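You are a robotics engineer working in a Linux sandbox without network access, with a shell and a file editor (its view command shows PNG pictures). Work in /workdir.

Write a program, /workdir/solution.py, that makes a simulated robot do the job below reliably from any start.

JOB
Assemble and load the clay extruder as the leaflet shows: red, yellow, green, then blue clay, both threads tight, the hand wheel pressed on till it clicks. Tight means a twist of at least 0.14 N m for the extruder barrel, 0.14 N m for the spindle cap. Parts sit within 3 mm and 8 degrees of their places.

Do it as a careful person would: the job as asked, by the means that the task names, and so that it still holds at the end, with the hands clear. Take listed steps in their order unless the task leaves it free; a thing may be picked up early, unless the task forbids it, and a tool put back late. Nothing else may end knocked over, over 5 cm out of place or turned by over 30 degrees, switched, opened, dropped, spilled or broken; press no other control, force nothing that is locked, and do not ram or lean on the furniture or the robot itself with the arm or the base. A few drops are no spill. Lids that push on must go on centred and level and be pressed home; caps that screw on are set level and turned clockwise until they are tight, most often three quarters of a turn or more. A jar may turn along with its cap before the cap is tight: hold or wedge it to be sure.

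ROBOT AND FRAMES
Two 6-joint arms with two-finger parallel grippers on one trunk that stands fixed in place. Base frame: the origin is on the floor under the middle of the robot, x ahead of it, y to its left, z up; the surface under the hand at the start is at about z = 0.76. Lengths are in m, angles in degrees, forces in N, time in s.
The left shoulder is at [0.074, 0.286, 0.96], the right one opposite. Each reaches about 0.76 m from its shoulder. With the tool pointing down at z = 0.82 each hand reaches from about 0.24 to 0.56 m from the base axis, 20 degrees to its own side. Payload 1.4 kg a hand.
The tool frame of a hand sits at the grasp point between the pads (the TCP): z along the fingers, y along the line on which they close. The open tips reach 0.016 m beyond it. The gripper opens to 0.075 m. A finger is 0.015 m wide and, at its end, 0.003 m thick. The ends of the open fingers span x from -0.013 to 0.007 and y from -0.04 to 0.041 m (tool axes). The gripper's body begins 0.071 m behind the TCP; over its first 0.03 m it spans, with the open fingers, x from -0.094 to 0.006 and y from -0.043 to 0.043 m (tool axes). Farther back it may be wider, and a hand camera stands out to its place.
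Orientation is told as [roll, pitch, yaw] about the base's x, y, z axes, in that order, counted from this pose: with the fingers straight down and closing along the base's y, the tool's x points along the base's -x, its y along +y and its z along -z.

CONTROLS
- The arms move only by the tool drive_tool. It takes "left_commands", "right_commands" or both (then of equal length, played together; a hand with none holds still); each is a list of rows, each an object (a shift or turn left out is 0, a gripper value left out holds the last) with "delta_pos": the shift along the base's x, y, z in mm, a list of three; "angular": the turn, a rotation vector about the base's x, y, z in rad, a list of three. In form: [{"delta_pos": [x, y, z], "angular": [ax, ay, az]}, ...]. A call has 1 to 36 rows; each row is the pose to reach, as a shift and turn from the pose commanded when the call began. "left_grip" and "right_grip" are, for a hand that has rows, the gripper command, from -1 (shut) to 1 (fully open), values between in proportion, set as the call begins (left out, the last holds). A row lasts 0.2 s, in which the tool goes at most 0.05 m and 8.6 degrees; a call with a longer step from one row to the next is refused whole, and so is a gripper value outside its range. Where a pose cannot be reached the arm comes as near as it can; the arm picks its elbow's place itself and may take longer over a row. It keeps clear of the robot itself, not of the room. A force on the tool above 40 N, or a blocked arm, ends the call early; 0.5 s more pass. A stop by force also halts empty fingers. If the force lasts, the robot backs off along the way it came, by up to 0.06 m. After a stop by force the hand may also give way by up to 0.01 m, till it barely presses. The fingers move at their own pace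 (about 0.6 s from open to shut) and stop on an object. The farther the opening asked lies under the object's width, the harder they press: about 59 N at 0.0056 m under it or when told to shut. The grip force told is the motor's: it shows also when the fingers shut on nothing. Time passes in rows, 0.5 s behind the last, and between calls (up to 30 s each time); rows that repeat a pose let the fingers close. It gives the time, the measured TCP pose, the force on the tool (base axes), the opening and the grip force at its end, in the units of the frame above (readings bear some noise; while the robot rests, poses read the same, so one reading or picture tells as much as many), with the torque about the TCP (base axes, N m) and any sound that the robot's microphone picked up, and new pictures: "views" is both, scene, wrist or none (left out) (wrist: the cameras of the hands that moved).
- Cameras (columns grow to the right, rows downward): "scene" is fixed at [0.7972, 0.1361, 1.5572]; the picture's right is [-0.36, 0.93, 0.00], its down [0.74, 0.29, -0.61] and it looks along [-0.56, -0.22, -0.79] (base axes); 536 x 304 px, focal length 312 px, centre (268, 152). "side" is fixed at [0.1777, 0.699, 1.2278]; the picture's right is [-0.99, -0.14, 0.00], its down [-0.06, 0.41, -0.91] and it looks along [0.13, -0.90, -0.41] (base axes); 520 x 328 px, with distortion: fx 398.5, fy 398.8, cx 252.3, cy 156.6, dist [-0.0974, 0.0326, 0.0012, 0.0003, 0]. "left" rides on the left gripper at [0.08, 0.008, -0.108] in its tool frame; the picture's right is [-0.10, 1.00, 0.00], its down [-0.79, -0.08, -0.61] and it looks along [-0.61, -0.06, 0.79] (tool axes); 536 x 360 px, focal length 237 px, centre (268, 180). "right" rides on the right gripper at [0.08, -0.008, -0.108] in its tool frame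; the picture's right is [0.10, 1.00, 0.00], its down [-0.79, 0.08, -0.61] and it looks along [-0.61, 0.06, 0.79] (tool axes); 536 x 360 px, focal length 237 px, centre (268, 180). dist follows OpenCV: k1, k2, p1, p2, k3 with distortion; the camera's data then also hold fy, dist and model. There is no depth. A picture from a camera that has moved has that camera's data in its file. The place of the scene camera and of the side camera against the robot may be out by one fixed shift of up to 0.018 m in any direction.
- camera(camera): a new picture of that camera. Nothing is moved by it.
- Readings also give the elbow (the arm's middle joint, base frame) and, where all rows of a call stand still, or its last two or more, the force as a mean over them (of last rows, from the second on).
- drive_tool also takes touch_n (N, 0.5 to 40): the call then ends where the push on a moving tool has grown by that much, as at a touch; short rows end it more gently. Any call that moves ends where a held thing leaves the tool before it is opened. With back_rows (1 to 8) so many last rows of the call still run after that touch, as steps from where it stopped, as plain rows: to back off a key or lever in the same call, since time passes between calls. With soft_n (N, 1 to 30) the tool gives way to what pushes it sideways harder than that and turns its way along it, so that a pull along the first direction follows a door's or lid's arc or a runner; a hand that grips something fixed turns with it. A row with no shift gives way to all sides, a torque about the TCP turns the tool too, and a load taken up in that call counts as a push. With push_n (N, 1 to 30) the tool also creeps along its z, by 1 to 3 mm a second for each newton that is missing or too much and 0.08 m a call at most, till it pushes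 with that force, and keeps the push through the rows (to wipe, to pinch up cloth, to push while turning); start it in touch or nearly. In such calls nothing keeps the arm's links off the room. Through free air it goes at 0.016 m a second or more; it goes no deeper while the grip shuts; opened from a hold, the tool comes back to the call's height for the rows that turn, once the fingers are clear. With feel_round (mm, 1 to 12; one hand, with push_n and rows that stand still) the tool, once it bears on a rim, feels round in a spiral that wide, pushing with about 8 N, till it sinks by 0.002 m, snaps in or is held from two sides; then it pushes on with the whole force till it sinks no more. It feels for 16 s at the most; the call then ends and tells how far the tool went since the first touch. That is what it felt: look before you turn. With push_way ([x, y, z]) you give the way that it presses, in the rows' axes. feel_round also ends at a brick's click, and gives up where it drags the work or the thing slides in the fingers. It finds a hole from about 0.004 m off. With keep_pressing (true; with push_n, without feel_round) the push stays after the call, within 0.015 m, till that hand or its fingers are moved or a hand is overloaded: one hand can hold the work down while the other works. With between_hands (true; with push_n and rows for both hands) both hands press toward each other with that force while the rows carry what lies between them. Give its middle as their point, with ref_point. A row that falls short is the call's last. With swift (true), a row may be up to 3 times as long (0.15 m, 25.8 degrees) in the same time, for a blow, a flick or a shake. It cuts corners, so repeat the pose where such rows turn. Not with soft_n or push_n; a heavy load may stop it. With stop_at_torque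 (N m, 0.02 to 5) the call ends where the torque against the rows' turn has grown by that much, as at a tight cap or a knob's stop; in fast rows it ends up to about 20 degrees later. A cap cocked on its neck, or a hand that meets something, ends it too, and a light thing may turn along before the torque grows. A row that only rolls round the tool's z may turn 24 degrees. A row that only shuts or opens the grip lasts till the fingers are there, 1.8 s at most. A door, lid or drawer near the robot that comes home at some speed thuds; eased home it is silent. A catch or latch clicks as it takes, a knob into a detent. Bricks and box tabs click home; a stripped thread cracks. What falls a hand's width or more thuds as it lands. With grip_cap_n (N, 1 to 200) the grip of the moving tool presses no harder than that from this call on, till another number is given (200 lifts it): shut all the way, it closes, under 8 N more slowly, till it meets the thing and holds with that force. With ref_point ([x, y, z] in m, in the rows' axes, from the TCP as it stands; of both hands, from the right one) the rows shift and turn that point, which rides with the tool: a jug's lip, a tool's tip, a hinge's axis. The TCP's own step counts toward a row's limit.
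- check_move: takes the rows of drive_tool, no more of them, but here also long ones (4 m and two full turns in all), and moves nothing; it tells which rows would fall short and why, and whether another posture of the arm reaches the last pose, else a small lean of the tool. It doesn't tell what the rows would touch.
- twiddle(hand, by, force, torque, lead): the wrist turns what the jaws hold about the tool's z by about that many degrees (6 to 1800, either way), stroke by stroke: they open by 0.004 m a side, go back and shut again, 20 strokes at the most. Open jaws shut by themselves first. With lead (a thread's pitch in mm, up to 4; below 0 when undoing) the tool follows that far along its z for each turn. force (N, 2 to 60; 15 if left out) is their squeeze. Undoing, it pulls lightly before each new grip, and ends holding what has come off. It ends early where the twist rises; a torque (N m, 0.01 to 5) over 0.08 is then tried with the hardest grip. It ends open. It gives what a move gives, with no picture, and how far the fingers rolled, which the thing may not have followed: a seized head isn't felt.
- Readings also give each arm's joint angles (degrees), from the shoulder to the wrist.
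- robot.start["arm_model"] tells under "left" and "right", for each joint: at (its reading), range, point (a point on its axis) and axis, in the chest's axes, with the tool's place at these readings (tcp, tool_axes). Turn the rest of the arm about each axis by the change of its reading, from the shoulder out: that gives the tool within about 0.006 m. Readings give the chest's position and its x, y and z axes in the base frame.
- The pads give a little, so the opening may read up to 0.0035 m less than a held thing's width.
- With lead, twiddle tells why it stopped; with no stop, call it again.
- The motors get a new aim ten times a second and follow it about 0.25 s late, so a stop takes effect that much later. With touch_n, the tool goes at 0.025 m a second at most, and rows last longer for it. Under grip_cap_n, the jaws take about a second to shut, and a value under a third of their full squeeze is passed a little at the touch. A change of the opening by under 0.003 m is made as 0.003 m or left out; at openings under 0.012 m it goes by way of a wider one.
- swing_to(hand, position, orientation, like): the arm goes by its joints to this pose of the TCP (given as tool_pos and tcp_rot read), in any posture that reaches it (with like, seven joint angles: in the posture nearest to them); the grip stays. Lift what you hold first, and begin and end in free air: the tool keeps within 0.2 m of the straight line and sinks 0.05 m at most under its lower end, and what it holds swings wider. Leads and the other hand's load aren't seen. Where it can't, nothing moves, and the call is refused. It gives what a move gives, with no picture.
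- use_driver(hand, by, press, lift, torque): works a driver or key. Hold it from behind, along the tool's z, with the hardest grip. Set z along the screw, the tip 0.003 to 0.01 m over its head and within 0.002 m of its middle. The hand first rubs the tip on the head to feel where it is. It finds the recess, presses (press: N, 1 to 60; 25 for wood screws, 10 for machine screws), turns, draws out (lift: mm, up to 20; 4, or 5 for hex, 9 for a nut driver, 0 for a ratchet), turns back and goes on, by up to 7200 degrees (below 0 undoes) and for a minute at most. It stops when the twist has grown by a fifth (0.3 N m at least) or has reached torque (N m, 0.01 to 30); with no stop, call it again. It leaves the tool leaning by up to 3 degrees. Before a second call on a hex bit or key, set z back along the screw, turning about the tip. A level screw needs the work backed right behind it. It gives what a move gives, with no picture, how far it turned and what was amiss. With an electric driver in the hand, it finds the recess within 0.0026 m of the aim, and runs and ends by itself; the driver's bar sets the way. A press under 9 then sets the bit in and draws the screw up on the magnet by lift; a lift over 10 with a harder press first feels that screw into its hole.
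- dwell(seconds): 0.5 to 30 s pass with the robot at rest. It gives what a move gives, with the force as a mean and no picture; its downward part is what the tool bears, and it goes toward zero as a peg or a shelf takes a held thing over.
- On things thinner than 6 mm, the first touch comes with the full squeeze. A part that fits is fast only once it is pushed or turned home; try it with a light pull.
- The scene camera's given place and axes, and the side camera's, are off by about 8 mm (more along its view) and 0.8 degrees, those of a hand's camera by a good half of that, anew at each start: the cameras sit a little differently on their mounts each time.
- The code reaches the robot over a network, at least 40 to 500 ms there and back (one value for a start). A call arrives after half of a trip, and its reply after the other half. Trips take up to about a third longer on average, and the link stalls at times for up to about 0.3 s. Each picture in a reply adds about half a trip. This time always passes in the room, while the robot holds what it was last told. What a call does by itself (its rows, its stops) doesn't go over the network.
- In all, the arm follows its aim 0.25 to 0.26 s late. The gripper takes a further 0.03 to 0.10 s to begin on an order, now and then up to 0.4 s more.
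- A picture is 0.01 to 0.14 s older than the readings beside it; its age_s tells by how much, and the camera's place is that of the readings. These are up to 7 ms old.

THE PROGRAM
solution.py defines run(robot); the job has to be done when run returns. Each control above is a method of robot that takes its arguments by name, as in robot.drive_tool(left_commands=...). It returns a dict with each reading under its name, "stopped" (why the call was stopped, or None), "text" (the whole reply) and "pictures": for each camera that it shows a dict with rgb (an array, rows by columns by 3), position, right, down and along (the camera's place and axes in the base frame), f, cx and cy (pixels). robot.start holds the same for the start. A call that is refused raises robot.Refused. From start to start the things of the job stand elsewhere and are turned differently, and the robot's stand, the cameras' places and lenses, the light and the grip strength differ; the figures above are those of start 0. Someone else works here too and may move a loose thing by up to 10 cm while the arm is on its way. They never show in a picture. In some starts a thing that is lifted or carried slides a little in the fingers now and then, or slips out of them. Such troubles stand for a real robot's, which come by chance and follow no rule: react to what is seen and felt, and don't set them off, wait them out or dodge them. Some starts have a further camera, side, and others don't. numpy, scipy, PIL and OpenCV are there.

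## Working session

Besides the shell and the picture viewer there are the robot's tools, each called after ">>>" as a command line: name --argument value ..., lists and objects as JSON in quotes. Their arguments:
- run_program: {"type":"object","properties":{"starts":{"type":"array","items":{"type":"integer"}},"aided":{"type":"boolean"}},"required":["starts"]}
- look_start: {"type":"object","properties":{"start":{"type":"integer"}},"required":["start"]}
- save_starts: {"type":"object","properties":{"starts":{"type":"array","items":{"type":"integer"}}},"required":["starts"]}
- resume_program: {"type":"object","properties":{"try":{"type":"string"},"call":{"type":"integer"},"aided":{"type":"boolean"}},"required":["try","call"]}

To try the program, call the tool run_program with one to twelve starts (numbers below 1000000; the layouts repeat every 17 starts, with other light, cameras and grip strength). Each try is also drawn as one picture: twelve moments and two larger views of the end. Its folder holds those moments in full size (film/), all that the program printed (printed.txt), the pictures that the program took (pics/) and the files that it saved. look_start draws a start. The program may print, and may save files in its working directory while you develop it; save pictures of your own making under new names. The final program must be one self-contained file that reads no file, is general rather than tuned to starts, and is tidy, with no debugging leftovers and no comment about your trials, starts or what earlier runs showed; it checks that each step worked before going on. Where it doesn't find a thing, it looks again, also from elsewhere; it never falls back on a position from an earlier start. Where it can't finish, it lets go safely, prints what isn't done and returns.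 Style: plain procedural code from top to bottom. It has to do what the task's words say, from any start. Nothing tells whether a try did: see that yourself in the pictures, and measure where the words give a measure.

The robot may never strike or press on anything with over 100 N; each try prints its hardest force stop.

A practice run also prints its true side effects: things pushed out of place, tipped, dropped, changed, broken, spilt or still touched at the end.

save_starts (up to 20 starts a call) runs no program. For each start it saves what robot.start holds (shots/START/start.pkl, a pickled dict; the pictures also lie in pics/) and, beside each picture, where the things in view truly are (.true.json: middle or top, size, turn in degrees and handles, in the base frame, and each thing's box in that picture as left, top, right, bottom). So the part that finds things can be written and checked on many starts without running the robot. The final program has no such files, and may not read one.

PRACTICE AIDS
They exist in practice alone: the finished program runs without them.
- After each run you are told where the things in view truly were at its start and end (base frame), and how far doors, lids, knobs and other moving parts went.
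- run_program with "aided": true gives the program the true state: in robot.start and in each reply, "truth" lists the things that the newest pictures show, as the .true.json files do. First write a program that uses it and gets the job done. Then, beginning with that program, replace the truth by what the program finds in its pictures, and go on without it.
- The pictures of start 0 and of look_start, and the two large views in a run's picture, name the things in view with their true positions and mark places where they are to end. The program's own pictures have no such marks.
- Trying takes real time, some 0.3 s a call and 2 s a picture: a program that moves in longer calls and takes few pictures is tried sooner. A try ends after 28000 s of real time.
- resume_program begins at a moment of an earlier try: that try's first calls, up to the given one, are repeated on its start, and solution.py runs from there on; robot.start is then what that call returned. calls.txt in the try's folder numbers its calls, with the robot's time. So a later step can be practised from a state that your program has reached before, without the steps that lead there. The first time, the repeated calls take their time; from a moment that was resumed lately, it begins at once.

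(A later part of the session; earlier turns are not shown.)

```bash
cd /workdir && cat src/e_look.py src/e_survey.py src/e_t_find.py
```

```text
# ---------------------------------------------------------------- looking

WIDE = (5, 5, 4, 3, 2.5)
SEEN, SURE = 0.45, 0.68


def scenery(job):
    """The things that stay put and so show where a camera is."""
    return [job.board, job.stand] + [part for part in (job.barrel, job.cap) if part.state == "fitted"]


def look(job, arm, parts=(), view=None, least=SEEN):
    """Fit the scenery and these parts to a new picture. The view tells which things showed where they should."""
    view = take_view(job, arm) if view is None else view
    things = scenery(job) + [part for part in parts if not among(part, scenery(job))]
    view.support = {}
    for _ in range(2):
        start = new_fit(job, view, things)
        fit = refine(job, view, start, FAR)
        if min(m.support for m in fit.matches if len(m.points) > 15 or m is fit.matches[-1]) < 0.65:
            fit = search(job, view, start, WIDE)
        view.support.update({thing.name: m.support for thing, m in zip(things, fit.matches)})
        kept = [thing for thing, m in zip(things, fit.matches) if m.support > least or len(m.points) < 8]
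        if len(kept) in (0, len(things)):
            break
        things = kept
    view.good = fit.support > least
    if view.good:
        accept(job, view, fit)
    return view


def shows(view, thing):
    return view.good and view.support[thing.name] > SEEN


def viewpoints(job, arm, point, near, far, count=1500):
    """Clear postures in which the arm's camera has the point in its picture."""
    spread = job.random.uniform
    rotations = tool_rotation(bearing(point - arm.base) + spread(-85, 85, count) * DEG, spread(-35, 85, count) * DEG)
    sights = unit(np.c_[spread(-0.4, 0.4, count), spread(-0.55, 0.05, count), np.ones(count)])
    in_tool = apply(arm.camera.pose, sights * spread(near, far, (count, 1)))
    q, room = joints_for(arm, pose(point - (rotations @ in_tool[..., None])[..., 0], rotations))
    q = q[room > 5 * DEG]
    return q[clearance(job, arm, q, floor=0.025) > 0.025] if len(q) else q


def in_sight(job, arm, q, points, skip=()):
    """Which of the points the arm's camera would see from this posture."""
    now, arm.q = arm.q, q
    camera = world_pose(arm.camera)
    covered = hidden(job, camera[:3, 3], points, skip, 3 * MM)
    arm.q = now
    local = apply(inverse(camera), points)
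    return ~covered & (abs(local[:, :2]) < local[:, 2:] * [1.0, 0.68]).all(1)


def go_and_face(job, arm, points, near, far, merit, skip=()):
    """Bring the camera to where it sees the points and merit(eyes) is high, unless it is well placed already."""
    options = viewpoints(job, arm, points[0], near, far)
    stay = clearance(job, arm, arm.q)[0] > 0.015
    options = np.vstack([arm.q, options])
    merits = merit((tool_pose(arm, options) @ arm.camera.pose)[:, :3, 3]) - 0.04 * norm(options - arm.q)
    merits[0] += 0.15 if stay else -9
    best = np.argsort(-merits)[:40]
    chosen = max(best, key=lambda i: merits[i] + 2 * in_sight(job, arm, options[i], points, skip).mean())
    if chosen:
        travel(job, arm, options[chosen])


def ring_of_points(centre, radius):
    return centre + radius * np.array([heading(angle) for angle in np.arange(6) * np.pi / 3])


def watch_from_side(job, holder, point):
    """Bring the other hand's camera to look at the point across the holder's line of sight."""
    sight = unit(point - place_of(holder.camera))

    def merit(eyes):
        return norm(np.cross(unit(eyes - point), sight)) - 3 * norm(eyes - point) - abs(unit(eyes - point)[:, 2] - 0.35)

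    points = np.vstack([point, ring_of_points(point + EZ * 0.01, 0.01), ring_of_points(place_of(job.stand) + EZ * 0.046, 0.035)])
    go_and_face(job, other_arm(job, holder), points, 0.13, 0.27, merit, job.parts + [job.stand])
# ---------------------------------------------------------------- surveying the bench

def teal_spots(view):
    """The places on the board of the two largest teal patches in the picture."""
    red, green, blue = view.rgb.transpose(2, 0, 1)
    teal = np.clip((np.minimum(green, blue) - red) / (green + 30), 0, 1) * view.free
    patches = cv2.GaussianBlur(teal, (0, 0), 12) - cv2.GaussianBlur(teal, (0, 0), 30)
    peaks = np.argwhere(patches == cv2.dilate(patches, np.ones((41, 41))))
    spots = on_level(view, peaks[np.argsort(-patches[tuple(peaks.T)]), ::-1], BOARD_TOP + 0.025) - EZ * 0.025
    return spots[norm(spots[:, :2] - [0.45, 0]) < 0.33][:2]


def floor_points(job, step):
    """Points on the board, and on the bench round it, where parts may lie."""
    x, y = np.meshgrid(np.arange(-0.21, 0.18, step), np.arange(-0.45, 0.45, step))
    return apply(job.board.pose, np.c_[x.ravel(), y.ravel(), 0 * x.ravel()])


def overlook(job, arm, points, wanted):
    """Take a high view of the stand and of as many wanted points as can be. Tells how well each point showed."""
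    targets = points[job.random.choice(len(points), 12, p=wanted / wanted.sum())]
    options = np.vstack([viewpoints(job, arm, target, 0.24, 0.42, 150) for target in targets])
    tools = tool_pose(arm, options)
    options = options[(tools[:, 2, 3] > BOARD_TOP + 0.15) & ((tools @ arm.camera.pose)[:, 2, 3] > BOARD_TOP + 0.23)]
    stand = ring_of_points(place_of(job.stand) + EZ * 0.03, 0.06)
    choices = []
    for q in job.random.permutation(options)[:100]:
        rays = (tool_pose(arm, q) @ arm.camera.pose)[:3, 3] - points
        seen = in_sight(job, arm, q, np.vstack([stand, points]), [job.stand])
        sharpness = seen[6:] * np.minimum(0.32 / norm(rays), 1) ** 2 * unit(rays)[:, 2]
        choices.append((sharpness @ wanted * (0.4 + seen[:6].mean()) / (1 + 0.1 * norm(q - arm.q)), q, sharpness))
    if not choices:
        raise Trouble("the %s hand finds no place to look from" % arm.name)
    _, q, sharpness = max(choices, key=lambda choice: choice[0])
    travel(job, arm, q, **({} if arm.held else dict(opening=0.004, grip_cap_n=200)))
    return sharpness


def find_board(job):
    """Find the stand by its colour, then the board and the stand by their edges."""
    for attempt in range(10):
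        arm = job.arms[attempt % 2]
        points = floor_points(job, 0.04)
        overlook(job, arm, points, np.exp(-norm(points - place_of(job.stand)) / 0.1))
        view = take_view(job, arm)
        for spot in teal_spots(view):
            put(job, job.board, "loose", None, pose(spot - STAND_ON_BOARD), [0.025, 0.025, 0], [0, 0, 3 * DEG])
            put(job, job.stand, "loose", job.board, pose(spot), np.array([1, 1, 0]) * (2 + attempt ** 2) * MM, [0, 0, DEG + attempt * DEG])
            fit = search(job, view, new_fit(job, view, scenery(job)), WIDE)
            note("board", arm.name, spot, [m.support for m in fit.matches])
            if min(match.support for match in fit.matches) > SURE:
                doubt(job, job.board, [0.2, 0.2, 0])
                start = new_fit(job, view, scenery(job))
                twists = [twist_between(a, b) for a, b in zip(start.start, [fit.camera] + fit.poses)]
                return accept(job, view, refine(job, view, start, NEAR, np.linalg.solve(start.root, np.concatenate(twists))))
    raise Trouble("the board and the stand are nowhere to be seen")


def survey(job):
    """Pictures from both hands that show each place on the bench from several sides."""
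    points = floor_points(job, 0.03)
    wanted, views = np.ones(len(points)), []
    for arm in job.arms:
        travel(job, other_arm(job, arm), rest_joints(other_arm(job, arm)))
        for _ in range(5):
            sharpness = overlook(job, arm, points, wanted)
            view = look(job, arm, least=SURE)
            if view.good:
                view.on_board = inverse(job.board.pose) @ view.camera
                wanted *= 1 - 0.7 * sharpness
                views.append(view)
    return views


def new_job(robot):
    """Begin with what the fingers in each hand's picture tell of its camera, and a guess at the board."""
    job = Bag(robot=robot, random=np.random.default_rng(0), cov=np.zeros((0, 0)), things=[])
    job.arms = [new_arm(job, robot.start, hand) for hand in HANDS]
    job.board = new_thing(job, "mat", MAT, pose((0.42, 0, BOARD_TOP)))
    job.stand = new_thing(job, "stand", STAND, pose(STAND_ON_BOARD), job.board)
    new_parts(job)
    for arm in job.arms:
        view = new_view(job, arm, robot.start["pictures"][arm.name])
        accept(job, view, search(job, view, new_fit(job, view, [arm]), (4, 3, 2)))
    return job
# ---------------------------------------------------------------- finding the parts

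HUES = {"red": (358, 16, 0.4), "yellow": (55, 11, 0.5), "green": (138, 17, 0.35), "blue": (223, 13, 0.35),
        "cap": (176, 14, 0.33), "die": (47, 13, 0.45)}
SOUGHT_FIRST = ("red", "green", "blue", "cap", "wheel", "barrel", "yellow", "die", "piston")


def floor_under(job, points):
    """The height of the bench, the board or the stand at these places."""
    on_board, on_stand = (abs(apply(inverse(world_pose(thing)), points)[..., :2]) for thing in (job.board, job.stand))
    return np.select([(on_stand < [0.0245, 0.0456]).all(-1), (on_stand < [0.05, 0.06]).all(-1), (on_board < BOARD_HALF).all(-1)],
                     [BOARD_TOP + BRIDGE_TOP, BOARD_TOP + 0.0115, BOARD_TOP], TABLE_TOP)


def dropped(job, shape, places, axes):
    """The middles of a shape with these axes that is let down at these places till it touches."""
    down = unit(axes * axes[:, 2:] - EZ + 1e-6 * EX)
    aside = np.cross(axes, down)
    rings = np.array([(r * np.cos(a), r * np.sin(a), z) for r, z in shape.rims for a in np.arange(8) * np.pi / 4])
    points = rings @ np.stack([down, aside, axes], 1) + level(places)[:, None]
    return level(places) + EZ * (floor_under(job, points) - points[..., 2]).max(1)[:, None]


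def keep_view(job, view):
    """Ready a fitted view for seeking parts: its place over the board, and how far it sees at each pixel."""
    rows, columns = np.indices(view.free[::4, ::4].shape)
    eye = view.camera[:3, 3]
    ends = eye + ray(view, 4 * np.c_[columns.ravel(), rows.ravel()])
    loose = [part for part in job.parts if part.state == "loose"]
    view.depth = sight_share(job, eye, ends, loose, 3 * MM).reshape(rows.shape) * view.free[::4, ::4]
    view.on_board = inverse(job.board.pose) @ view.camera
    return view


def colour_map(view, name):
    """How much each pixel has the colour of this part."""
    hue, saturation, value = cv2.split(cv2.cvtColor(cv2.GaussianBlur(view.rgb, (0, 0), 0.8), cv2.COLOR_RGB2HSV))
    if name in HUES:
        middle, spread, least = HUES[name]
        likeness = np.exp(-(wrapped((hue - middle) * DEG) / (spread * DEG)) ** 4) * np.clip((saturation - least) / 0.15 + 0.5, 0, 1)
    else:
        likeness = np.clip((0.42 - saturation) / 0.15, 0, 1)
    return cv2.GaussianBlur(likeness, (0, 0), 1.5)


def outline_table(part):
    """The part's edges as seen from each elevation, with the eye on its +x side."""
    table = []
    for elevation in np.arange(-90, 91, 6) * DEG:
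        edges = shape_edges(part, np.eye(4), 0.25 * np.array([np.cos(elevation) + 1e-3, 0, np.sin(elevation)]))
        table.append(edges[np.linspace(0, len(edges) - 1, 48).round().astype(int)])
    return np.array(table, np.float32)


def pose_merits(job, views, part, table, blur, centres, axes):
    """How well the part at each pose would match the outlines and colours in the views."""
    total, weights = np.zeros(len(centres)), np.full(len(centres), 0.3)
    for view in views:
        camera = job.board.pose @ view.on_board
        hearts = centres + axes * part.shape.heart
        pixels, distance = project(view, hearts, camera), norm(hearts - camera[:3, 3])
        seen = np.flatnonzero(in_frame(view, pixels, 8))
        columns, rows = pixels[seen].round().astype(int).T
        open_ = view.depth[rows // 4, columns // 4] > distance[seen] - 0.01
        colour = view.colours[rows, columns][open_]
        seen = seen[open_]
        weight = np.minimum(0.25 / distance[seen], 1.5) ** 2
        weights[seen] += weight
        likely = colour > 0.05
        seen, colour, weight = seen[likely], colour[likely], weight[likely]
        sight = unit(camera[:3, 3] - centres[seen])
        rise = (sight * axes[seen]).sum(1)
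        front = unit(sight - rise[:, None] * axes[seen])
        frames_ = (np.stack([front, np.cross(axes[seen], front), axes[seen]], 1) @ camera[:3, :3]).astype(np.float32)
        edges = table[np.round(np.arcsin(rise.clip(-1, 1)) / (6 * DEG)).astype(int) + 15]
        points = edges[..., :3] @ frames_ + apply(inverse(camera), centres[seen])[:, None].astype(np.float32)
        flat, tangents = points[..., :2] / points[..., 2:], edges[..., 3:] @ frames_
        normals = (tangents[..., :2] - flat * tangents[..., 2:])[..., ::-1] * np.float32([1, -1])
        outline = edge_merit(softened(view.edges, blur), flat * view.f + np.float32(view.centre), normals) / 48 * (blur + 0.8)
        total[seen] += weight * (outline + 0.1) * np.minimum(0.3 + colour, 1)
    return total / weights


def seek(job, views, part, places, spread):
    """The resting pose round these places that the views bear out best, and its merit."""
    table, random = outline_table(part), job.random
    for view in views:
        view.edges, view.colours = edge_maps(view, CHANNELS.get(part.name, (1, 1, 1))), colour_map(view, part.name)
    count = max(len(places) * (24 if part.screws else 8), 6000)
    places = places[np.arange(count) % len(places)] + random.uniform(-spread, spread, (count, 3))
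    tilts = np.where(random.random(count) < 0.75, part.rest_tilt, random.choice(np.arange(0, 181, 30), count) * DEG)
    axes = turn(np.outer(random.uniform(0, 2 * np.pi, count), EZ)) @ turn(np.outer(tilts, EY)) @ EZ[:, None]
    axes = axes[..., 0]
    for stage, blur in enumerate((2.5, 2, 1.5, 1.2, 1, 0.8, 0.8)):
        centres = dropped(job, part.shape, places, axes)
        merits = pose_merits(job, views, part, table, blur, centres, axes)
        merits[norm(level(centres - place_of(job.stand))) < 0.022] = -1
        for thing in present(job, [part, job.stand]):
            gaps = norm(centres[:, None] - apply(world_pose(thing), thing.shape.balls[:, :3])) - thing.shape.balls[:, 3]
            merits[gaps.min(1) < 4 * MM] = -1
        order = np.argsort(-merits)[:3000]
        cells = np.c_[centres / (0.012 * 0.75 ** stage), axes * 1.5 / 0.75 ** stage][order].round()
        best = order[np.sort(np.unique(cells, axis=0, return_index=True)[1])][:int(120 * 0.65 ** stage)]
        kin = best[np.arange(3000) % len(best)]
        steps = random.normal(size=(3000, 6)) * 0.68 ** stage * (np.arange(3000) >= len(best))[:, None]
        winner = centres[best[0]], axes[best[0]], merits[best[0]]
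        places, axes = centres[kin] + steps[:, :3] * 0.004, unit(axes[kin] + steps[:, 3:] * 0.006 / part.shape.half ** 0.8 * 0.4)
    return along_axis(*winner[:2]), winner[2]
```

```bash
cd /workdir && cat src/f_hold.py src/g_fit.py
```

```text
# ---------------------------------------------------------------- choosing a grip

COLOURS = ("red", "yellow", "green", "blue")
PLUG_PAD, DEEP_PAD = np.array([0.75, 0, 10]) * MM, np.array([-1, 0, 4]) * MM
TIP_CORNERS = np.array([(x, y, 15.3) for x in (-4.5, 6) for y in (-1, 1)]) * MM


def new_parts(job):
    """The parts in the leaflet's order: their width in the fingers, their squeeze (N), the length to leave bare below the
    fingertips, the least height of the pads on them, how deep they enter unforced, and the tilt at which they rest."""
    kinds = ([("die", DIE, 22, 25, 4.2, 5.5, 5, 0), ("barrel", BARREL, 28, 40, 58, 58, 8, 95)]
             + [(colour, PELLET, 19, 6, 7.5, 9, 8, 0) for colour in COLOURS]
             + [("piston", PISTON, 20, 20, 5.5, 7, 8, 0), ("cap", CAP, 40, 45, -6, 9, 6, 107), ("wheel", WHEEL, 44, 55, 8, 18, 4, 0)])
    job.parts = []
    for name, shape, width, squeeze, bare, waist, entry, tilt in kinds:
        part = new_thing(job, name, shape, pose())
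        part.width, part.bare, part.waist, part.entry = np.array([width, bare, waist, entry]) * MM
        part.squeeze, part.rest_tilt = squeeze, tilt * DEG
        part.plug, part.screws = among(shape, (DIE, PELLET, PISTON)), name in ("barrel", "cap")
        part.pad = DEEP_PAD if part.screws else PLUG_PAD
        job.parts.append(part)
        setattr(job, name, part)


def grip_in_part(part, rolls, leans):
    """Tool poses in the part's frame whose fingertips leave its lower end bare."""
    rotations = tool_rotation(rolls, leans)
    height = np.maximum(part.bare + ((TIP_CORNERS - part.pad) @ -rotations[..., 2, :, None]).max(-2), part.waist)
    return pose((height - part.shape.half) * EZ - rotations @ part.pad, rotations)


def seat_of(job, part):
    """The pose of the mouth, boss or tip that the part's lower end goes onto, as far as it is known by now."""
    boss = world_pose(job.stand) @ pose(EZ * BOSS_TOP)
    barrel = world_pose(job.barrel) if job.barrel.state == "fitted" else boss @ pose(EZ * (BARREL.half - BARREL_DEPTH))
    mouth = barrel @ pose(EZ * BARREL.half)
    cap = world_pose(job.cap) if job.cap.state == "fitted" else mouth @ pose(EZ * (CAP.half - CAP_DEPTH))
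    return {"die": boss, "barrel": boss, "wheel": cap @ pose(EZ * CAP.half)}.get(part.name, mouth)


BARREL_DEPTH, CAP_DEPTH = 0.014, 0.012


def postures_over(job, arm, part, grip, bottom, headings):
    """Joints that hold the part upright over this point at each heading, and how good each posture is."""
    turns = turn(np.multiply.outer(headings - bearing(grip[:3, 2] - grip[:3, 0]), EZ))
    q, room = joints_for(arm, pose(bottom + EZ * part.shape.half, turns) @ grip)
    return q, np.where(room > 3 * DEG, np.minimum(room / (20 * DEG), 1) - 0.25 * abs(q[:, 4]) - 0.1 * abs(q[:, 5]), -9)


def seat_merit(job, arm, part, grip):
    """The best heading at which this grip can bring the part to its seat, and how good that is (below 0: it cannot)."""
    seat = seat_of(job, part)[:3, 3]
    headings = bearing(seat - arm.base) + np.arange(-50, 51, 10) * DEG
    q, merit = postures_over(job, arm, part, grip, seat + EZ * 0.025, headings)
    if part.screws:
        merit = np.minimum(merit, postures_over(job, arm, part, grip, seat, headings - 45 * DEG)[1] + 0.3)
    q = postures_over(job, arm, part, grip, seat - EZ * 0.01, headings)[0]
    fitted = [job.stand] + [other for other in job.parts if other.state == "fitted"]
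    gap = clearance(job, arm, q, hand_balls(part.width + 0.02), fitted, [other_arm(job, arm), part])
    merit = np.where(gap > 0.008, merit - 20 * np.maximum(0.02 - gap, 0), -9)
    return headings[merit.argmax()], merit.max()


def seat_merits(job, part):
    """For each arm and each lean of the tool against the part's axis, how well it serves at the seat."""
    return {(arm.name, lean): seat_merit(job, arm, part, grip_in_part(part, 0.0, lean * DEG))[1] - abs(lean - 25) / 100
            for arm in job.arms for lean in range(0, 100, 5)}


def wide_enough(part):
    return min(part.width + 0.022, OPEN)


def tool_merits(job, arm, part, tools):
    """How good each tool pose is for taking the part from the bench or leaving it there (-9: not at all)."""
    merits = np.full(len(tools), -9.0)
    likely = np.flatnonzero((abs(tools[:, 2, 1]) < 0.2) & (tools[:, 2, 2] < -0.5) & (tools[:, 2, 0] < 0.6))
    likely = likely[slack(ideal_joints(arm, tools[likely])) > -4 * DEG] if len(likely) else likely
    if len(likely):
        q, room = joints_for(arm, tools[likely])
        room = np.minimum(room, joints_for(arm, shifted(tools[likely], EZ * 0.05))[1])
        gap = clearance(job, arm, q, hand_balls(wide_enough(part)), [job.board], [part, other_arm(job, arm)])
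        tips = (TIP_CORNERS + np.sign(TIP_CORNERS) * EY * wide_enough(part) / 2) @ tools[likely, :3, :3].transpose(0, 2, 1)
        over_floor = height_over_floor(job, tips + tools[likely, None, :3, 3]).min(1)
        merit = (np.minimum(room / (20 * DEG), 1) + 50 * np.minimum(gap, 0.02) - 3 * abs(tools[likely, 2, 1])
                 - 0.2 * abs(q[:, 4]) - 0.1 * abs(q[:, 5]))
        merits[likely] = np.where((room > 3 * DEG) & (gap > 0.004) & (over_floor > 1.5 * MM), merit, -9)
    return merits


def possible_grips(job, part):
    """For each arm and lean, the best grip that it can take on the part where it lies."""
    grips = []
    rolls, leans = np.meshgrid(np.arange(0, 360, 5), np.arange(-175, 180, 5))
    in_part = grip_in_part(part, rolls.ravel() * DEG, leans.ravel() * DEG)
    for flip in (np.eye(4), pose(rotation=np.diag([1.0, -1, -1])))[:1 + part.plug]:
        for arm in job.arms:
            merits = tool_merits(job, arm, part, world_pose(part) @ flip @ in_part).reshape(rolls.shape)
            grips += [Bag(arm=arm, flip=flip, lean=lean, merit=row.max(), in_part=options[row.argmax()])
                      for lean, row, options in zip(leans[:, 0], merits, in_part.reshape(*rolls.shape, 4, 4)) if row.max() > -3]
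    return grips


def rest_pose(shape, floor, yaw, tilt):
    """Poses of a shape that rests on these points of the floor, its axis tilted toward the heading yaw."""
    height = (np.vstack(shape.outlines)[:, :2] @ [np.sin(tilt), -np.cos(tilt)]).max()
    return pose(floor + height * EZ, turn(np.multiply.outer(yaw, EZ)) @ turn(tilt * EY))


def resting_places(job, part):
    """Free places on the board for the part, and how well it could go on from each to its seat."""
    spots = apply(job.board.pose, [(x, y, 0) for x in (-0.1, -0.06, -0.02, 0.02, 0.06) for y in np.arange(-0.24, 0.25, 0.04)])
    poses = rest_pose(part.shape, spots[:, None], np.arange(0, 360, 15) * DEG, part.rest_tilt)
    centres = poses[..., None, :3, 3] + part.shape.balls[:, 2:3] * poses[..., None, :3, 2]
    room = np.min([distance_to_thing(thing, centres) - part.shape.balls[:, 3] for thing in present(job, [part])], 0).min(-1)
    merits = np.full(room.shape, -9.0)
    free = room > 0.015
    for (hand, lean), at_seat in part.seat_merits.items():
        if at_seat > -3 and lean % 10 == 0:
            tools = poses[free] @ grip_in_part(part, 0.0, lean * DEG)
            merits[free] = np.maximum(merits[free], at_seat + tool_merits(job, job.arms[HANDS.index(hand)], part, tools))
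    if part.rest_tilt == 0:
        merits[:] = merits.max(1, keepdims=True)
    merits = np.maximum(merits, -2)
    merits = (merits + np.roll(merits, 1, 1) + np.roll(merits, -1, 1)) / 3 + 20 * np.minimum(room, 0.05)
    return poses[free], merits[free]


def squared_up(grip):
    """The same grip on a round part, told with the fingers closing along the part's y and pointing to its +x."""
    angle = bearing(grip[:3, 1]) - np.pi / 2
    return pose(rotation=turn(-EZ * (angle + np.pi * (grip[:3, 2] @ heading(angle) < 0)))) @ grip


def best_rest(job, arm, part, grip, places):
    """The best of the resting places that this grip reaches, as (tool pose, merit)."""
    tools = places[0] @ squared_up(grip)
    merits = tool_merits(job, arm, part, tools) + 1.5 * places[1] - 2 * norm(tools[:, :3, 3] - place_of(part))
    return tools[merits.argmax()], merits.max()


def choose_grip(job, part):
    """A grip that takes the part straight to its seat if there is one, else one that can lay it down better."""
    part.seat_merits = seat_merits(job, part)
    grips = possible_grips(job, part)
    if not grips:
        raise Trouble("neither hand can get at the %s" % part.name)
    merits = [grip.merit + part.seat_merits.get((grip.arm.name, grip.lean), -9) for grip in grips]
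    if max(merits) < 0.3:
        places = resting_places(job, part)
        merits = [max(direct + 3.5, grip.merit + best_rest(job, grip.arm, part, grip.in_part, places)[1] - 3)
                  for grip, direct in zip(grips, merits)]
    return grips[int(np.argmax(merits))]


# ---------------------------------------------------------------- taking hold

def tool_for(part, grip):
    return world_pose(part) @ grip.flip @ grip.in_part


def nudge_onto(job, arm, miss, tolerance):
    """Pulse the fine joints until miss() gives a (point, shift, way) whose shift is small enough."""
    for _ in range(7):
        point, shift, way = miss()
        if norm(shift[:2]) < tolerance:
            return True
        nudge(job, arm, point, level(shift), way)
    return False


def pick(job, part, grip):
    """Come down round the part, close on it and lift it."""
    arm = grip.arm

    def miss():
        pad = apply(tool_pose(arm), part.pad)
        return pad, apply(tool_for(part, grip), part.pad) - pad, EZ

    travel(job, arm, joints_for(arm, shifted(tool_for(part, grip), EZ * 0.055))[0], opening=wide_enough(part), grip_cap_n=200)
    if not shows(look(job, arm, [part]), part):
        raise Trouble("the %s is not where it was" % part.name)
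    for attempt in range(6):
        slide(job, arm, shifted(tool_for(part, grip), EZ * 0.0), 0.012)
        if attempt == 0:
            look(job, arm, [part])
        if norm(miss()[1][:2]) < 7 * MM:
            nudge_onto(job, arm, miss, 1.5 * MM)
        shift = miss()[1]
        if norm(shift[:2]) < 2.5 * MM and abs(shift[2]) < (0.35 * part.bare if part.plug else 4 * MM):
            break
        slide(job, arm, shifted(tool_for(part, grip), EZ * 0.025), 0.015)
    reading = set_grip(job, arm, 0, part.squeeze, 6)
    take_in_hand(job, arm, part, grip.flip)
    slide(job, arm, shifted(tool_pose(arm), EZ * 0.06), 0.02)
    if not -4.5 * MM < arm.opening - part.width < 3 * MM:
        raise Trouble("the fingers closed to %.0f mm, not on the %s" % (arm.opening / MM, part.name))


def take_in_hand(job, arm, part, flip):
    """The closing fingers centre the part between them and turn it parallel to them."""
    tool = tool_pose(arm)
    held = inverse(tool) @ world_pose(part) @ flip
    held = pose(held[:3, 3] * [1, 0, 1], turn(least_turn(held[:3, 2], held[:3, 2] * [1, 0, 1])) @ held[:3, :3])
    put(job, part, "held", arm, tool @ held, np.array([1.5, 0.3, 1.5]) * MM, np.array([0.7, 3, 0.7]) * DEG, tool[:3, :3])
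    arm.held = part


def set_down(job, arm, part):
    """Lay the held part on a free place of the board from which it can be taken better."""
    tool, merit = best_rest(job, arm, part, inverse(part.pose), resting_places(job, part))
    if merit < -5:
        raise Trouble("there is no place to lay the %s down" % part.name)
    travel(job, arm, joints_for(arm, shifted(tool, EZ * 0.05))[0])
    slide(job, arm, shifted(tool, EZ * 0.008), 0.015)
    slide(job, arm, shifted(tool, EZ * -0.002), 0.005, free=False)
    let_go(job, arm)
    slide(job, arm, shifted(tool_pose(arm), EZ * 0.06), 0.02)


def let_go(job, arm):
    part, arm.held = arm.held, None
    put(job, part, "loose", None, world_pose(part), 4 * MM, 5 * DEG)
    set_grip(job, arm, wide_enough(part), rows=3)


# ---------------------------------------------------------------- bringing a part to its seat

SHOULDER = np.eye(6)[1]


def lower_end(part):
    return apply(world_pose(part), -EZ * part.shape.half)


def landing(job, arm, part, height):
    """The joints and the part's pose if the shoulder alone lowered the part's end to this height."""
    q = arm.q
    for _ in range(3):
        end = apply(tool_pose(arm, q) @ part.pose, -EZ * part.shape.half)
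        q = q + SHOULDER * (height - end[2]) / jacobian(arm, end, q)[2, 1]
    return q, tool_pose(arm, q) @ part.pose


def lower_to(job, arm, part, height, speed=0.006, **options):
    return follow(job, arm, joint_line(arm.q, landing(job, arm, part, height)[0]), speed, **options)


def measure_load(job, arm, part):
    """See with both hands' cameras how the part sits in the fingers, where it may have slid."""
    tool = tool_pose(arm)
    doubt(job, part, np.array([1.5, 0.4, 1.5]) * MM, np.array([0.3, 3, 0.3]) * DEG, tool[:3, :3], apply(tool, part.pad))
    views = [look(job, one, [part]) for one in (other_arm(job, arm), arm)]
    if not any(shows(view, part) for view in views):
        raise Trouble("the %s does not show in the fingers" % part.name)


def align(job, arm, part, tolerance):
    """Bring the held part just over its seat, such that a dip of the shoulder sets it in."""
    def miss():
        seat = seat_of(job, part)[:3, 3]
        end, way = apply(landing(job, arm, part, seat[2])[1], -EZ * part.shape.half), jacobian(arm, lower_end(part))[:3, 1]
        return lower_end(part), seat - end, way

    def approach():
        seat = seat_of(job, part)[:3, 3]
        q = postures_over(job, arm, part, inverse(part.pose), seat, np.array([facing_at_seat]))[0][0]
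        return q - SHOULDER * 0.035 / norm(level(seat - arm.base))

    facing_at_seat, merit = seat_merit(job, arm, part, inverse(part.pose))
    if merit < -3:
        raise Trouble("the %s cannot reach its seat as it is held" % part.name)
    travel(job, arm, approach())
    watch_from_side(job, arm, seat_of(job, part)[:3, 3])
    for _ in range(10):
        measure_load(job, arm, part)
        seat = seat_of(job, part)[:3, 3]
        gap, off = lower_end(part)[2] - seat[2], norm(miss()[1])
        tilt = angle_between(landing(job, arm, part, seat[2])[1][:3, 2], EZ)
        note("align", part.name, gap / MM, miss()[1] / MM, tilt / DEG)
        if off > 7 * MM or tilt > 3 * DEG:
            follow(job, arm, joint_line(arm.q, approach() + np.array([0, -3, 2, -3, 0, 0]) * DEG), 0.02)
            follow(job, arm, joint_line(arm.q, approach()), 0.012)
        elif gap < 0.014 and off < tolerance:
            return
        elif gap >= 0.014:
            lower_to(job, arm, part, seat[2] + 0.009, 0.012)
        if norm(miss()[1]) < 7 * MM:
            nudge_onto(job, arm, miss, 0.6 * tolerance)
    raise Trouble("the %s would not line up with its seat" % part.name)


def note(*words):
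    print(*[np.round(w, 2) if not isinstance(w, str) else w for w in words])
# ---------------------------------------------------------------- pushing and turning home

def depth_in_seat(job, part):
    return seat_of(job, part)[2, 3] - lower_end(part)[2]


def entry_depth(arm, part):
    """How deep the held part goes in unforced before its thread, its seat or the fingertips stop it."""
    bare = apply(tool_pose(arm), TIP_CORNERS)[:, 2].min() - lower_end(part)[2]
    return min(part.entry, bare - 0.3 * MM) if part.plug else part.entry


def stir(job, arm, part, force, radius):
    """Bear down lightly and circle, so that the part finds its way in."""
    angles = np.arange(16) * np.pi / 4
    shifts = radius * np.minimum(0.25 + angles / (2 * np.pi), 1) * np.array([np.cos(angles), np.sin(angles)])
    motion = jacobian(arm, lower_end(part)) * np.array([1, 1, 1, 0.03, 0.03, 0.03])[:, None]
    steps = (np.linalg.pinv(np.vstack([motion, np.diag([0.1, 0.3, 0.15, 0.02, 0.02, 0.05])]))[:, :2] @ shifts).T
    leads = np.tanh(np.diff(steps, axis=0, prepend=0) / (0.08 * DEG)) * arm.drag * (1 - SHOULDER)
    rest = arm.q + arm.sag + SHOULDER * arm.drag + bearing_down(arm, arm.q, part.pad, force)
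    drive(job, arm, [rest, *(rest + steps + leads), rest, rest])


def relax(job, arm):
    drive(job, arm, [arm.q + arm.sag])


def set_in(job, arm, part):
    """Line the held part up and lower it into its seat; where it catches on the rim, stir, then lift it and begin again."""
    for _ in range(4):
        align(job, arm, part, 0.7 * MM)
        depth = entry_depth(arm, part)
        lower_to(job, arm, part, seat_of(job, part)[2, 3] - depth - 0.5 * MM, free=False)
        for force, radius in ((1, 1.5), (2, 2.5), (3.5, 3)):
            note("set", part.name, depth_in_seat(job, part) / MM, depth / MM)
            if depth_in_seat(job, part) < depth - 1.5 * MM:
                stir(job, arm, part, force, radius * MM)
        relax(job, arm)
        measure_load(job, arm, part)
        note("set in", part.name, depth_in_seat(job, part) / MM, (seat_of(job, part)[:3, 3] - lower_end(part)) / MM)
        if depth_in_seat(job, part) > 0.55 * depth and norm((seat_of(job, part)[:3, 3] - lower_end(part))[:2]) < 2.5 * MM:
            return
        lower_to(job, arm, part, seat_of(job, part)[2, 3] + 0.012, free=False)
    raise Trouble("the %s would not go into its seat" % part.name)


def leave_in_place(job, arm, part, depth, opening):
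    """Open the fingers; from now on the part belongs to the stand."""
    matrix = seat_of(job, part) @ pose(EZ * (part.shape.half - depth))
    arm.held = None
    put(job, part, "fitted", job.stand, matrix, np.array([0.2, 0.2, 1]) * MM, 0.2 * DEG)
    set_grip(job, arm, opening, rows=2)


def lift(job, arm, height):
    """Raise the hand by the shoulder alone."""
    follow(job, arm, joint_line(arm.q, arm.q + SHOULDER * height / jacobian(arm, place_of(arm))[2, 1]), 0.015, free=False)


def turning_range(job, arm, part, grip):
    """Joint angles for the longest clockwise stroke that the arm can make with this grip on the seated part."""
    headings = bearing(place_of(part) - arm.base) + np.arange(75, -76, -3) * DEG
    q, merit = postures_over(job, arm, part, grip, lower_end(part), headings)
    gaps = clearance(job, arm, q, hand_balls(OPEN), present(job), [part, other_arm(job, arm)])
    fine = (slack(q) > 8 * DEG) & (merit > -3) & (gaps > 0.012) & (abs(q[:, 4]) < 70 * DEG)
    run = max(np.split(np.arange(len(q)), np.flatnonzero(~fine)), key=len)
    return q[run[fine[run]]]


def stroke(job, arm, part, path, speed, force):
    """Turn the gripped part along the path, bearing down on it. Tells how far it went and the twist at its end."""
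    rows = paced(arm, np.vstack([arm.q, path[1:]]), speed)
    push = np.array([bearing_down(arm, q, part.pad, force) for q in rows])
    aims = rows[1:] + arm.sag + last_directions(rows) * arm.drag + push[1:]
    before = tool_pose(arm)
    reading = drive(job, arm, [rows[0] + arm.sag + push[0], *aims, aims[-1]])
    note("stroke", -twist_between(before, tool_pose(arm))[5] / DEG, reading[arm.name + "_ft_torque"], reading[arm.name + "_force"], reading[arm.name + "_grasp_force"], arm.opening / MM)
    return -twist_between(before, tool_pose(arm))[5], reading[arm.name + "_ft_torque"][2]
```

```bash
cd /workdir && cat exp/common.py && cat build.py && cat sv.py t33.py t36.py dev.py && ls exp
```

```text
import pickle, time, json, glob, os, traceback
np.set_printoptions(precision=4,suppress=True,linewidth=170)
_print=print
def print(*a,**k):
    k.pop('file',None)
    with open('debug.txt','a') as f: _print(*a,file=f,**k)
class Rec:
    def __init__(s,robot,n0=0):
        s.robot=robot;s.start=robot.start;s.log=[];s.truth={};s.n0=n0;s.t=0
    def __getattr__(s,name):
        def call(**k):
            r=getattr(s.robot,name)(**k)
            e={kk:v for kk,v in r.items() if kk not in('text','pictures')}
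            s.log.append(dict(call=name,args=k,r=e,n=s.n0+len(s.log)+1));s.t=r.get('time_s',s.t)
            if r.get('stopped'): print('  STOP',name,r['stopped'])
            ex=[l for l in r['text'].split('\n') if l and not l.startswith(('left','right','chest','time_s'))]
            if ex and name!='camera': print('  TEXT',ex)
            if r.get('truth'): s.truth=r['truth']
            return r
        return call
    def count(s): return s.n0+len(s.log)
def checkpoint(job,tag=''):
    n=job.robot.count();print('== checkpoint',n,tag,'t=%.0f'%job.robot.t)
    pickle.dump({k:v for k,v in vars(job).items() if k!='robot'},open('ck_%d.pkl'%n,'wb'))
def relink(job):
    for t in job.things:
        t.shape=dict(die=DIE,barrel=BARREL,piston=PISTON,cap=CAP,wheel=WHEEL,stand=STAND,mat=MAT,**{c:PELLET for c in COLOURS}).get(t.name)
def resume(robot,run,n):
    job=Bag(**pickle.load(open(glob.glob('/workdir/runs/%s_*/ck_%d.pkl'%(run,n))[0],'rb')));job.robot=Rec(robot,n);relink(job);refresh(job);return job
def finish(job):
    pickle.dump(job.robot.log,open('log.pkl','wb'))
def true_things(S):
    out={}
    for f in sorted(glob.glob('/workdir/shots/%d/pics/*.true.json'%(S%17))):
        for t in json.load(open(f))['things']: out[(t['name'],tuple(t['centre']))]=t
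    return list(out.values())
def truth_of(job,word): return [(t['centre'],t.get('tilt'),t.get('yaw')) for t in job.robot.truth if word in t['name']]
def ax(yaw,tilt): return heading(yaw*DEG)*np.sin(tilt*DEG)+EZ*np.cos(tilt*DEG)
_look=look
def look(job,arm,parts=(),view=None,least=SEEN):
    c=None;t=time.process_time()
    view=take_view(job,arm) if view is None else view
    n=job.robot.count();c0=view.camera;before=[world_pose(p) for p in parts]
    pickle.dump(({k:v for k,v in vars(job).items() if k!='robot'},view.rgb.astype(np.uint8),view.f,arm.name,[p.name for p in parts]),open('look_%d.pkl'%n,'wb'))
    v=_look(job,arm,parts,view,least)
    print('  look',n,arm.name,{k:round(float(x),2) for k,x in v.support.items()},(twist_between(c0,v.camera)/[MM,MM,MM,DEG,DEG,DEG]).round(1),[((place_of(p)-b[:3,3])/MM).round(1) for p,b in zip(parts,before)],'%.1fs'%(time.process_time()-t))
    im=cv2.resize(v.rgb.astype(np.uint8),None,fx=2,fy=2,interpolation=cv2.INTER_CUBIC)
    for th in scenery(job)+list(parts):
        for u in project(v,seen_edges(job,v,th,world_pose(th),v.camera)[:,:3]): cv2.circle(im,(int(u[0]*2+1),int(u[1]*2+1)),1,(255,0,255),-1)
    cv2.imwrite('look_%d.jpg'%n,im[::-1,::-1,::-1]);return v
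def exp_job(robot,S,poses):
    T=true_things(S);st=[t for t in T if t['name']=='extruder stand'][0]
    job=Bag(robot=Rec(robot),random=np.random.default_rng(0),cov=np.zeros((0,0)),things=[])
    job.arms=[new_arm(job,robot.start,h) for h in HANDS]
    job.board=new_thing(job,'mat',MAT,pose([st['centre'][0]-.05,st['centre'][1],BOARD_TOP]))
    job.stand=new_thing(job,'stand',STAND,pose([*st['centre'][:2],BOARD_TOP]));job.stand.state='loose'
    new_parts(job)
    for name,m in poses.items():
        put(job,getattr(job,name),'loose',None,m,np.array([4,4,.3])*MM,np.array([1,1,8])*DEG)
    for arm in job.arms:
        v=new_view(job,arm,robot.start['pictures'][arm.name]);accept(job,v,search(job,v,new_fit(job,v,[arm]),(5,3,2)))
    return job
def calibrate(job,arm,N=4):
    Q=viewpoints(job,arm,place_of(job.stand)+[0,0,.02],.2,.33);Q=Q[(tool_pose(arm,Q)@arm.camera.pose)[:,2,3]>.93];Q=Q[tool_pose(arm,Q)[:,2,3]>.9]
    done=[]
    for i in range(N):
        q=Q[np.argmax(np.min([norm((Q-d)*[2,1,1,1,1,.5]) for d in done],0))] if done else Q[np.argmin(abs(Q[:,4:]).sum(1))]
        done.append(q);travel(job,arm,q);print('err',((arm.q-q)/DEG).round(1));look(job,arm)
    travel(job,arm,rest_joints(arm))
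POSES10=dict(die=pose([.332,-.037,.7745]),red=pose([.436,-.088,.778]),yellow=pose([.342,.085,.778]),green=pose([.303,.038,.778]),blue=pose([.335,.146,.778]),
  piston=pose([.362,.293,.776]),wheel=pose([.351,-.278,.782]),barrel=along_axis([.416,.244,.788],ax(88,95)),cap=along_axis([.512,-.156,.783],ax(75,107)))
def show(job,arm,tag):
    r=job.reading;print(tag,'q',(arm.q/DEG).round(1),'F',r.get(arm.name+'_mean force',r[arm.name+'_force']),'T',r[arm.name+'_ft_torque'],'w',arm.opening,'tcp',place_of(arm),'hd',round(bearing(tool_pose(arm)[:3,2]-tool_pose(arm)[:3,0])/DEG,1))

def refresh(job):
    j=Bag(cov=np.zeros((0,0)),things=[]);new_parts(j)
    for a,b in zip(job.parts,j.parts):
        for k,v in vars(b).items():
            if k not in('pose','parent','slots','state') and (not hasattr(a,k) or k in('width','squeeze','bare','waist','pad','entry')): setattr(a,k,v)
def oops(): print(traceback.format_exc());_print(traceback.format_exc()[-400:])
import sys,glob
files=sorted(glob.glob('/workdir/src/[a-x]_*.py'))+sys.argv[1:]
open('/workdir/solution.py','w').write('\n\n'.join(open(f).read().rstrip('\n')+'\n' for f in files))
from dev import *
from t33 import truth
SETS=['031:%d'%s for s in (0,1,2,3,5,6,7,8,9,10,11,12)]+['030:4']+['032:%d'%s for s in (13,14,15,16,21,17,20,25,28)]
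def load_survey(run):
    job=Bag(**pickle.load(open(glob.glob(rundir(run)+'/ck_*.pkl')[0],'rb')));relink(job)
    for v in job.views:
        v.rgb=v.rgb.astype(np.float32);v.image=cv2.GaussianBlur(v.rgb,(0,0),.6)@TO_FEATURES.T;v.camera=job.board.pose@v.on_board
    T=truth(int(run.split(':')[1]));b=np.array([t for t in T if t['name']=='extruder board'][0]['centre']);b[2]=BOARD_TOP
    names={'brass die':'die','piston':'piston','extruder barrel':'barrel','spindle cap':'cap','hand wheel':'wheel'}
    job.true={}
    P=[t for t in T if t['name']=='clay pellet']
    for t in T:
        if t['name'] in names: job.true[names[t['name']]]=(apply(job.board.pose,np.array(t['centre'])-b),t['tilt'])
    C=[]
    for t in P:
        c=apply(job.board.pose,np.array(t['centre'])-b);cols=[]
        for v in job.views:
            u=project(v,c)
            if in_frame(v,u) and v.free[int(u[1]),int(u[0])]: cols.append(v.rgb[int(u[1]+.5),int(u[0]+.5)])
        r,g,bl=np.median(cols,0);name='blue' if bl>max(r,g) else 'red' if r>1.5*g else 'green' if g>1.4*r else 'yellow'
        job.true[name]=(c,t['tilt'])
    assert len(job.true)==9,(run,job.true.keys())
    return job
if __name__=='__main__':
    job=load_survey(sys.argv[1]);sheet([up(v)[::-1,::-1] for v in job.views],4)
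from dev import *
import json
def truth(S):
    T={}
    for f in sorted(glob.glob('shots/%d/pics/*.true.json'%(S%17))):
        for t in json.load(open(f))['things']: T[(t['name'],tuple(t['centre']))]=t
    return list(T.values())
if __name__=='__main__':
  for S in range(17):
    st=start(S);job=blank_job(st)
    job.board=new_thing(job,'mat',MAT,pose([.44,0,BOARD_TOP]),None,[.07,.06,0,0,0,3*DEG])
    job.stand=new_thing(job,'stand',STAND,pose(STAND_ON_BOARD),job.board,[2*MM,2*MM,0,0,0,DEG]);job.stand.state='loose'
    new_parts(job);b=[t for t in truth(S) if t['name']=='extruder board'][0]['centre']
    views=[]
    for arm in job.arms:
        v=new_view(job,arm,st['pictures'][arm.name]);f=search(job,v,new_fit(job,v,[arm]),(5,3,2));accept(job,v,f);views.append(v);v.fs=f.support
    for v in views:
        out=[];t=time.time()
        for k in range(3):
            f=search(job,v,new_fit(job,v,scenery(job)),eval(sys.argv[1]))
            out.append('%s %s %s'%([round(float(m.support),2) for m in f.matches],[len(m.points) for m in f.matches],((f.poses[0][:2,3]-b[:2])/MM).round(0)))
        print(S,v.arm.name[0],'%.2f'%v.fs,' | '.join(out),'%.1f'%((time.time()-t)/3))
from sv import *
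def prep(run):
    job=load_survey(run)
    for v in job.views:
        q=v.arm.q;v.arm.q=rest_joints(v.arm);o=other_arm(job,v.arm);o.q=rest_joints(o)
        rows, columns = np.indices(v.free[::4, ::4].shape);eye=v.camera[:3,3]
        v.depth=sight_share(job,eye,eye+ray(v,4*np.c_[columns.ravel(),rows.ravel()]),job.arms,3*MM).reshape(rows.shape)*v.free[::4,::4]
    return job
if __name__=='__main__':
  for run in SETS[int(sys.argv[1])::int(sys.argv[2])]:
    job=prep(run);out=[];t=time.time();P=floor_points(job,.008)
    for name in SOUGHT_FIRST:
        part=getattr(job,name);m,merit=seek(job,job.views,part,P,.004);put(job,part,'loose',job.board,m,MM,DEG)
        c,tilt=job.true[name];tl=angle_between(m[:3,2],EZ)/DEG
        if part.plug: tl=min(tl,180-tl)
        e=norm(m[:3,3]-c)/MM
        out.append('%s%s %.2f %2.0f %3.0f'%('*' if e>8 else ' ',name[:3],merit,e,tl-tilt))
    print(run.ljust(6),'|'.join(out),'%.0fs'%(time.time()-t),flush=True)
import glob
for f in sorted(glob.glob('/workdir/src/[a-x]_*.py')): exec(compile(open(f).read(),f,'exec'))
import pickle,time,sys
np.set_printoptions(precision=4,suppress=True,linewidth=170)
def draw(im,uv,col,sc=1):
    for u in uv:
        if abs(u).max()<5000: cv2.circle(im,(int((u[0]+.5)*sc),int((u[1]+.5)*sc)),1,col,-1)
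def up(view,sc=1): return cv2.resize(view.rgb.astype(np.uint8),None,fx=sc,fy=sc,interpolation=cv2.INTER_CUBIC)
def sheet(ims,cols,name='v/a.png'):
    H=max(i.shape[0] for i in ims);W=max(i.shape[1] for i in ims)
    ims=[np.pad(i,((0,H-i.shape[0]),(0,W-i.shape[1]),(0,0))) for i in ims]
    while len(ims)%cols: ims.append(ims[0]*0)
    cv2.imwrite(name,np.vstack([np.hstack(ims[i:i+cols]) for i in range(0,len(ims),cols)])[:,:,::-1])
def crop(im,u,r):
    p=np.pad(im,((r,r),(r,r),(0,0)));x=int(np.clip(u[0],0,im.shape[1]));y=int(np.clip(u[1],0,im.shape[0]));return p[y:y+2*r,x:x+2*r].copy()
def blank_job(st):
    job=Bag(random=np.random.default_rng(0),cov=np.zeros((0,0)),things=[]);job.arms=[new_arm(job,st,h) for h in HANDS];return job
def start(S): return pickle.load(open('/workdir/shots/%d/start.pkl'%S,'rb'))
def relink(job):
    for t in job.things:
        t.shape=dict(die=DIE,barrel=BARREL,piston=PISTON,cap=CAP,wheel=WHEEL,stand=STAND,mat=MAT,**{c:PELLET for c in COLOURS}).get(t.name)
def rundir(run): return glob.glob('/workdir/runs/%s_start%s'%(tuple(run.split(':')) if ':' in run else (run,'*')))[0]
def view_of(job,arm,rgb,f):
    c=frames(arm,arm.q,False)[6]@arm.mount
    return new_view(job,arm,dict(rgb=rgb,f=f,cx=268,cy=180,position=c[:3,3],right=c[:3,0],down=c[:3,1],along=c[:3,2]))
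def load_look(run,n):
    d,rgb,f,hand,names=pickle.load(open(rundir(run)+'/look_%d.pkl'%n,'rb'));job=Bag(**d);relink(job);arm=job.arms[HANDS.index(hand)]
    return job,arm,view_of(job,arm,rgb,f),[getattr(job,x) for x in names]
def load_ck(run,n):
    job=Bag(**pickle.load(open(rundir(run)+'/ck_%d.pkl'%n,'rb')));relink(job);return job
def load_log(run): return pickle.load(open(rundir(run)+'/log.pkl','rb'))
common.py
e1.py
e10.py
e11.py
e12.py
e13.py
e14.py
e15.py
e16.py
e17.py
e18.py
e19.py
e2.py
e20.py
e3.py
e4.py
e5.py
e6.py
e7.py
e8.py
e9.py
```

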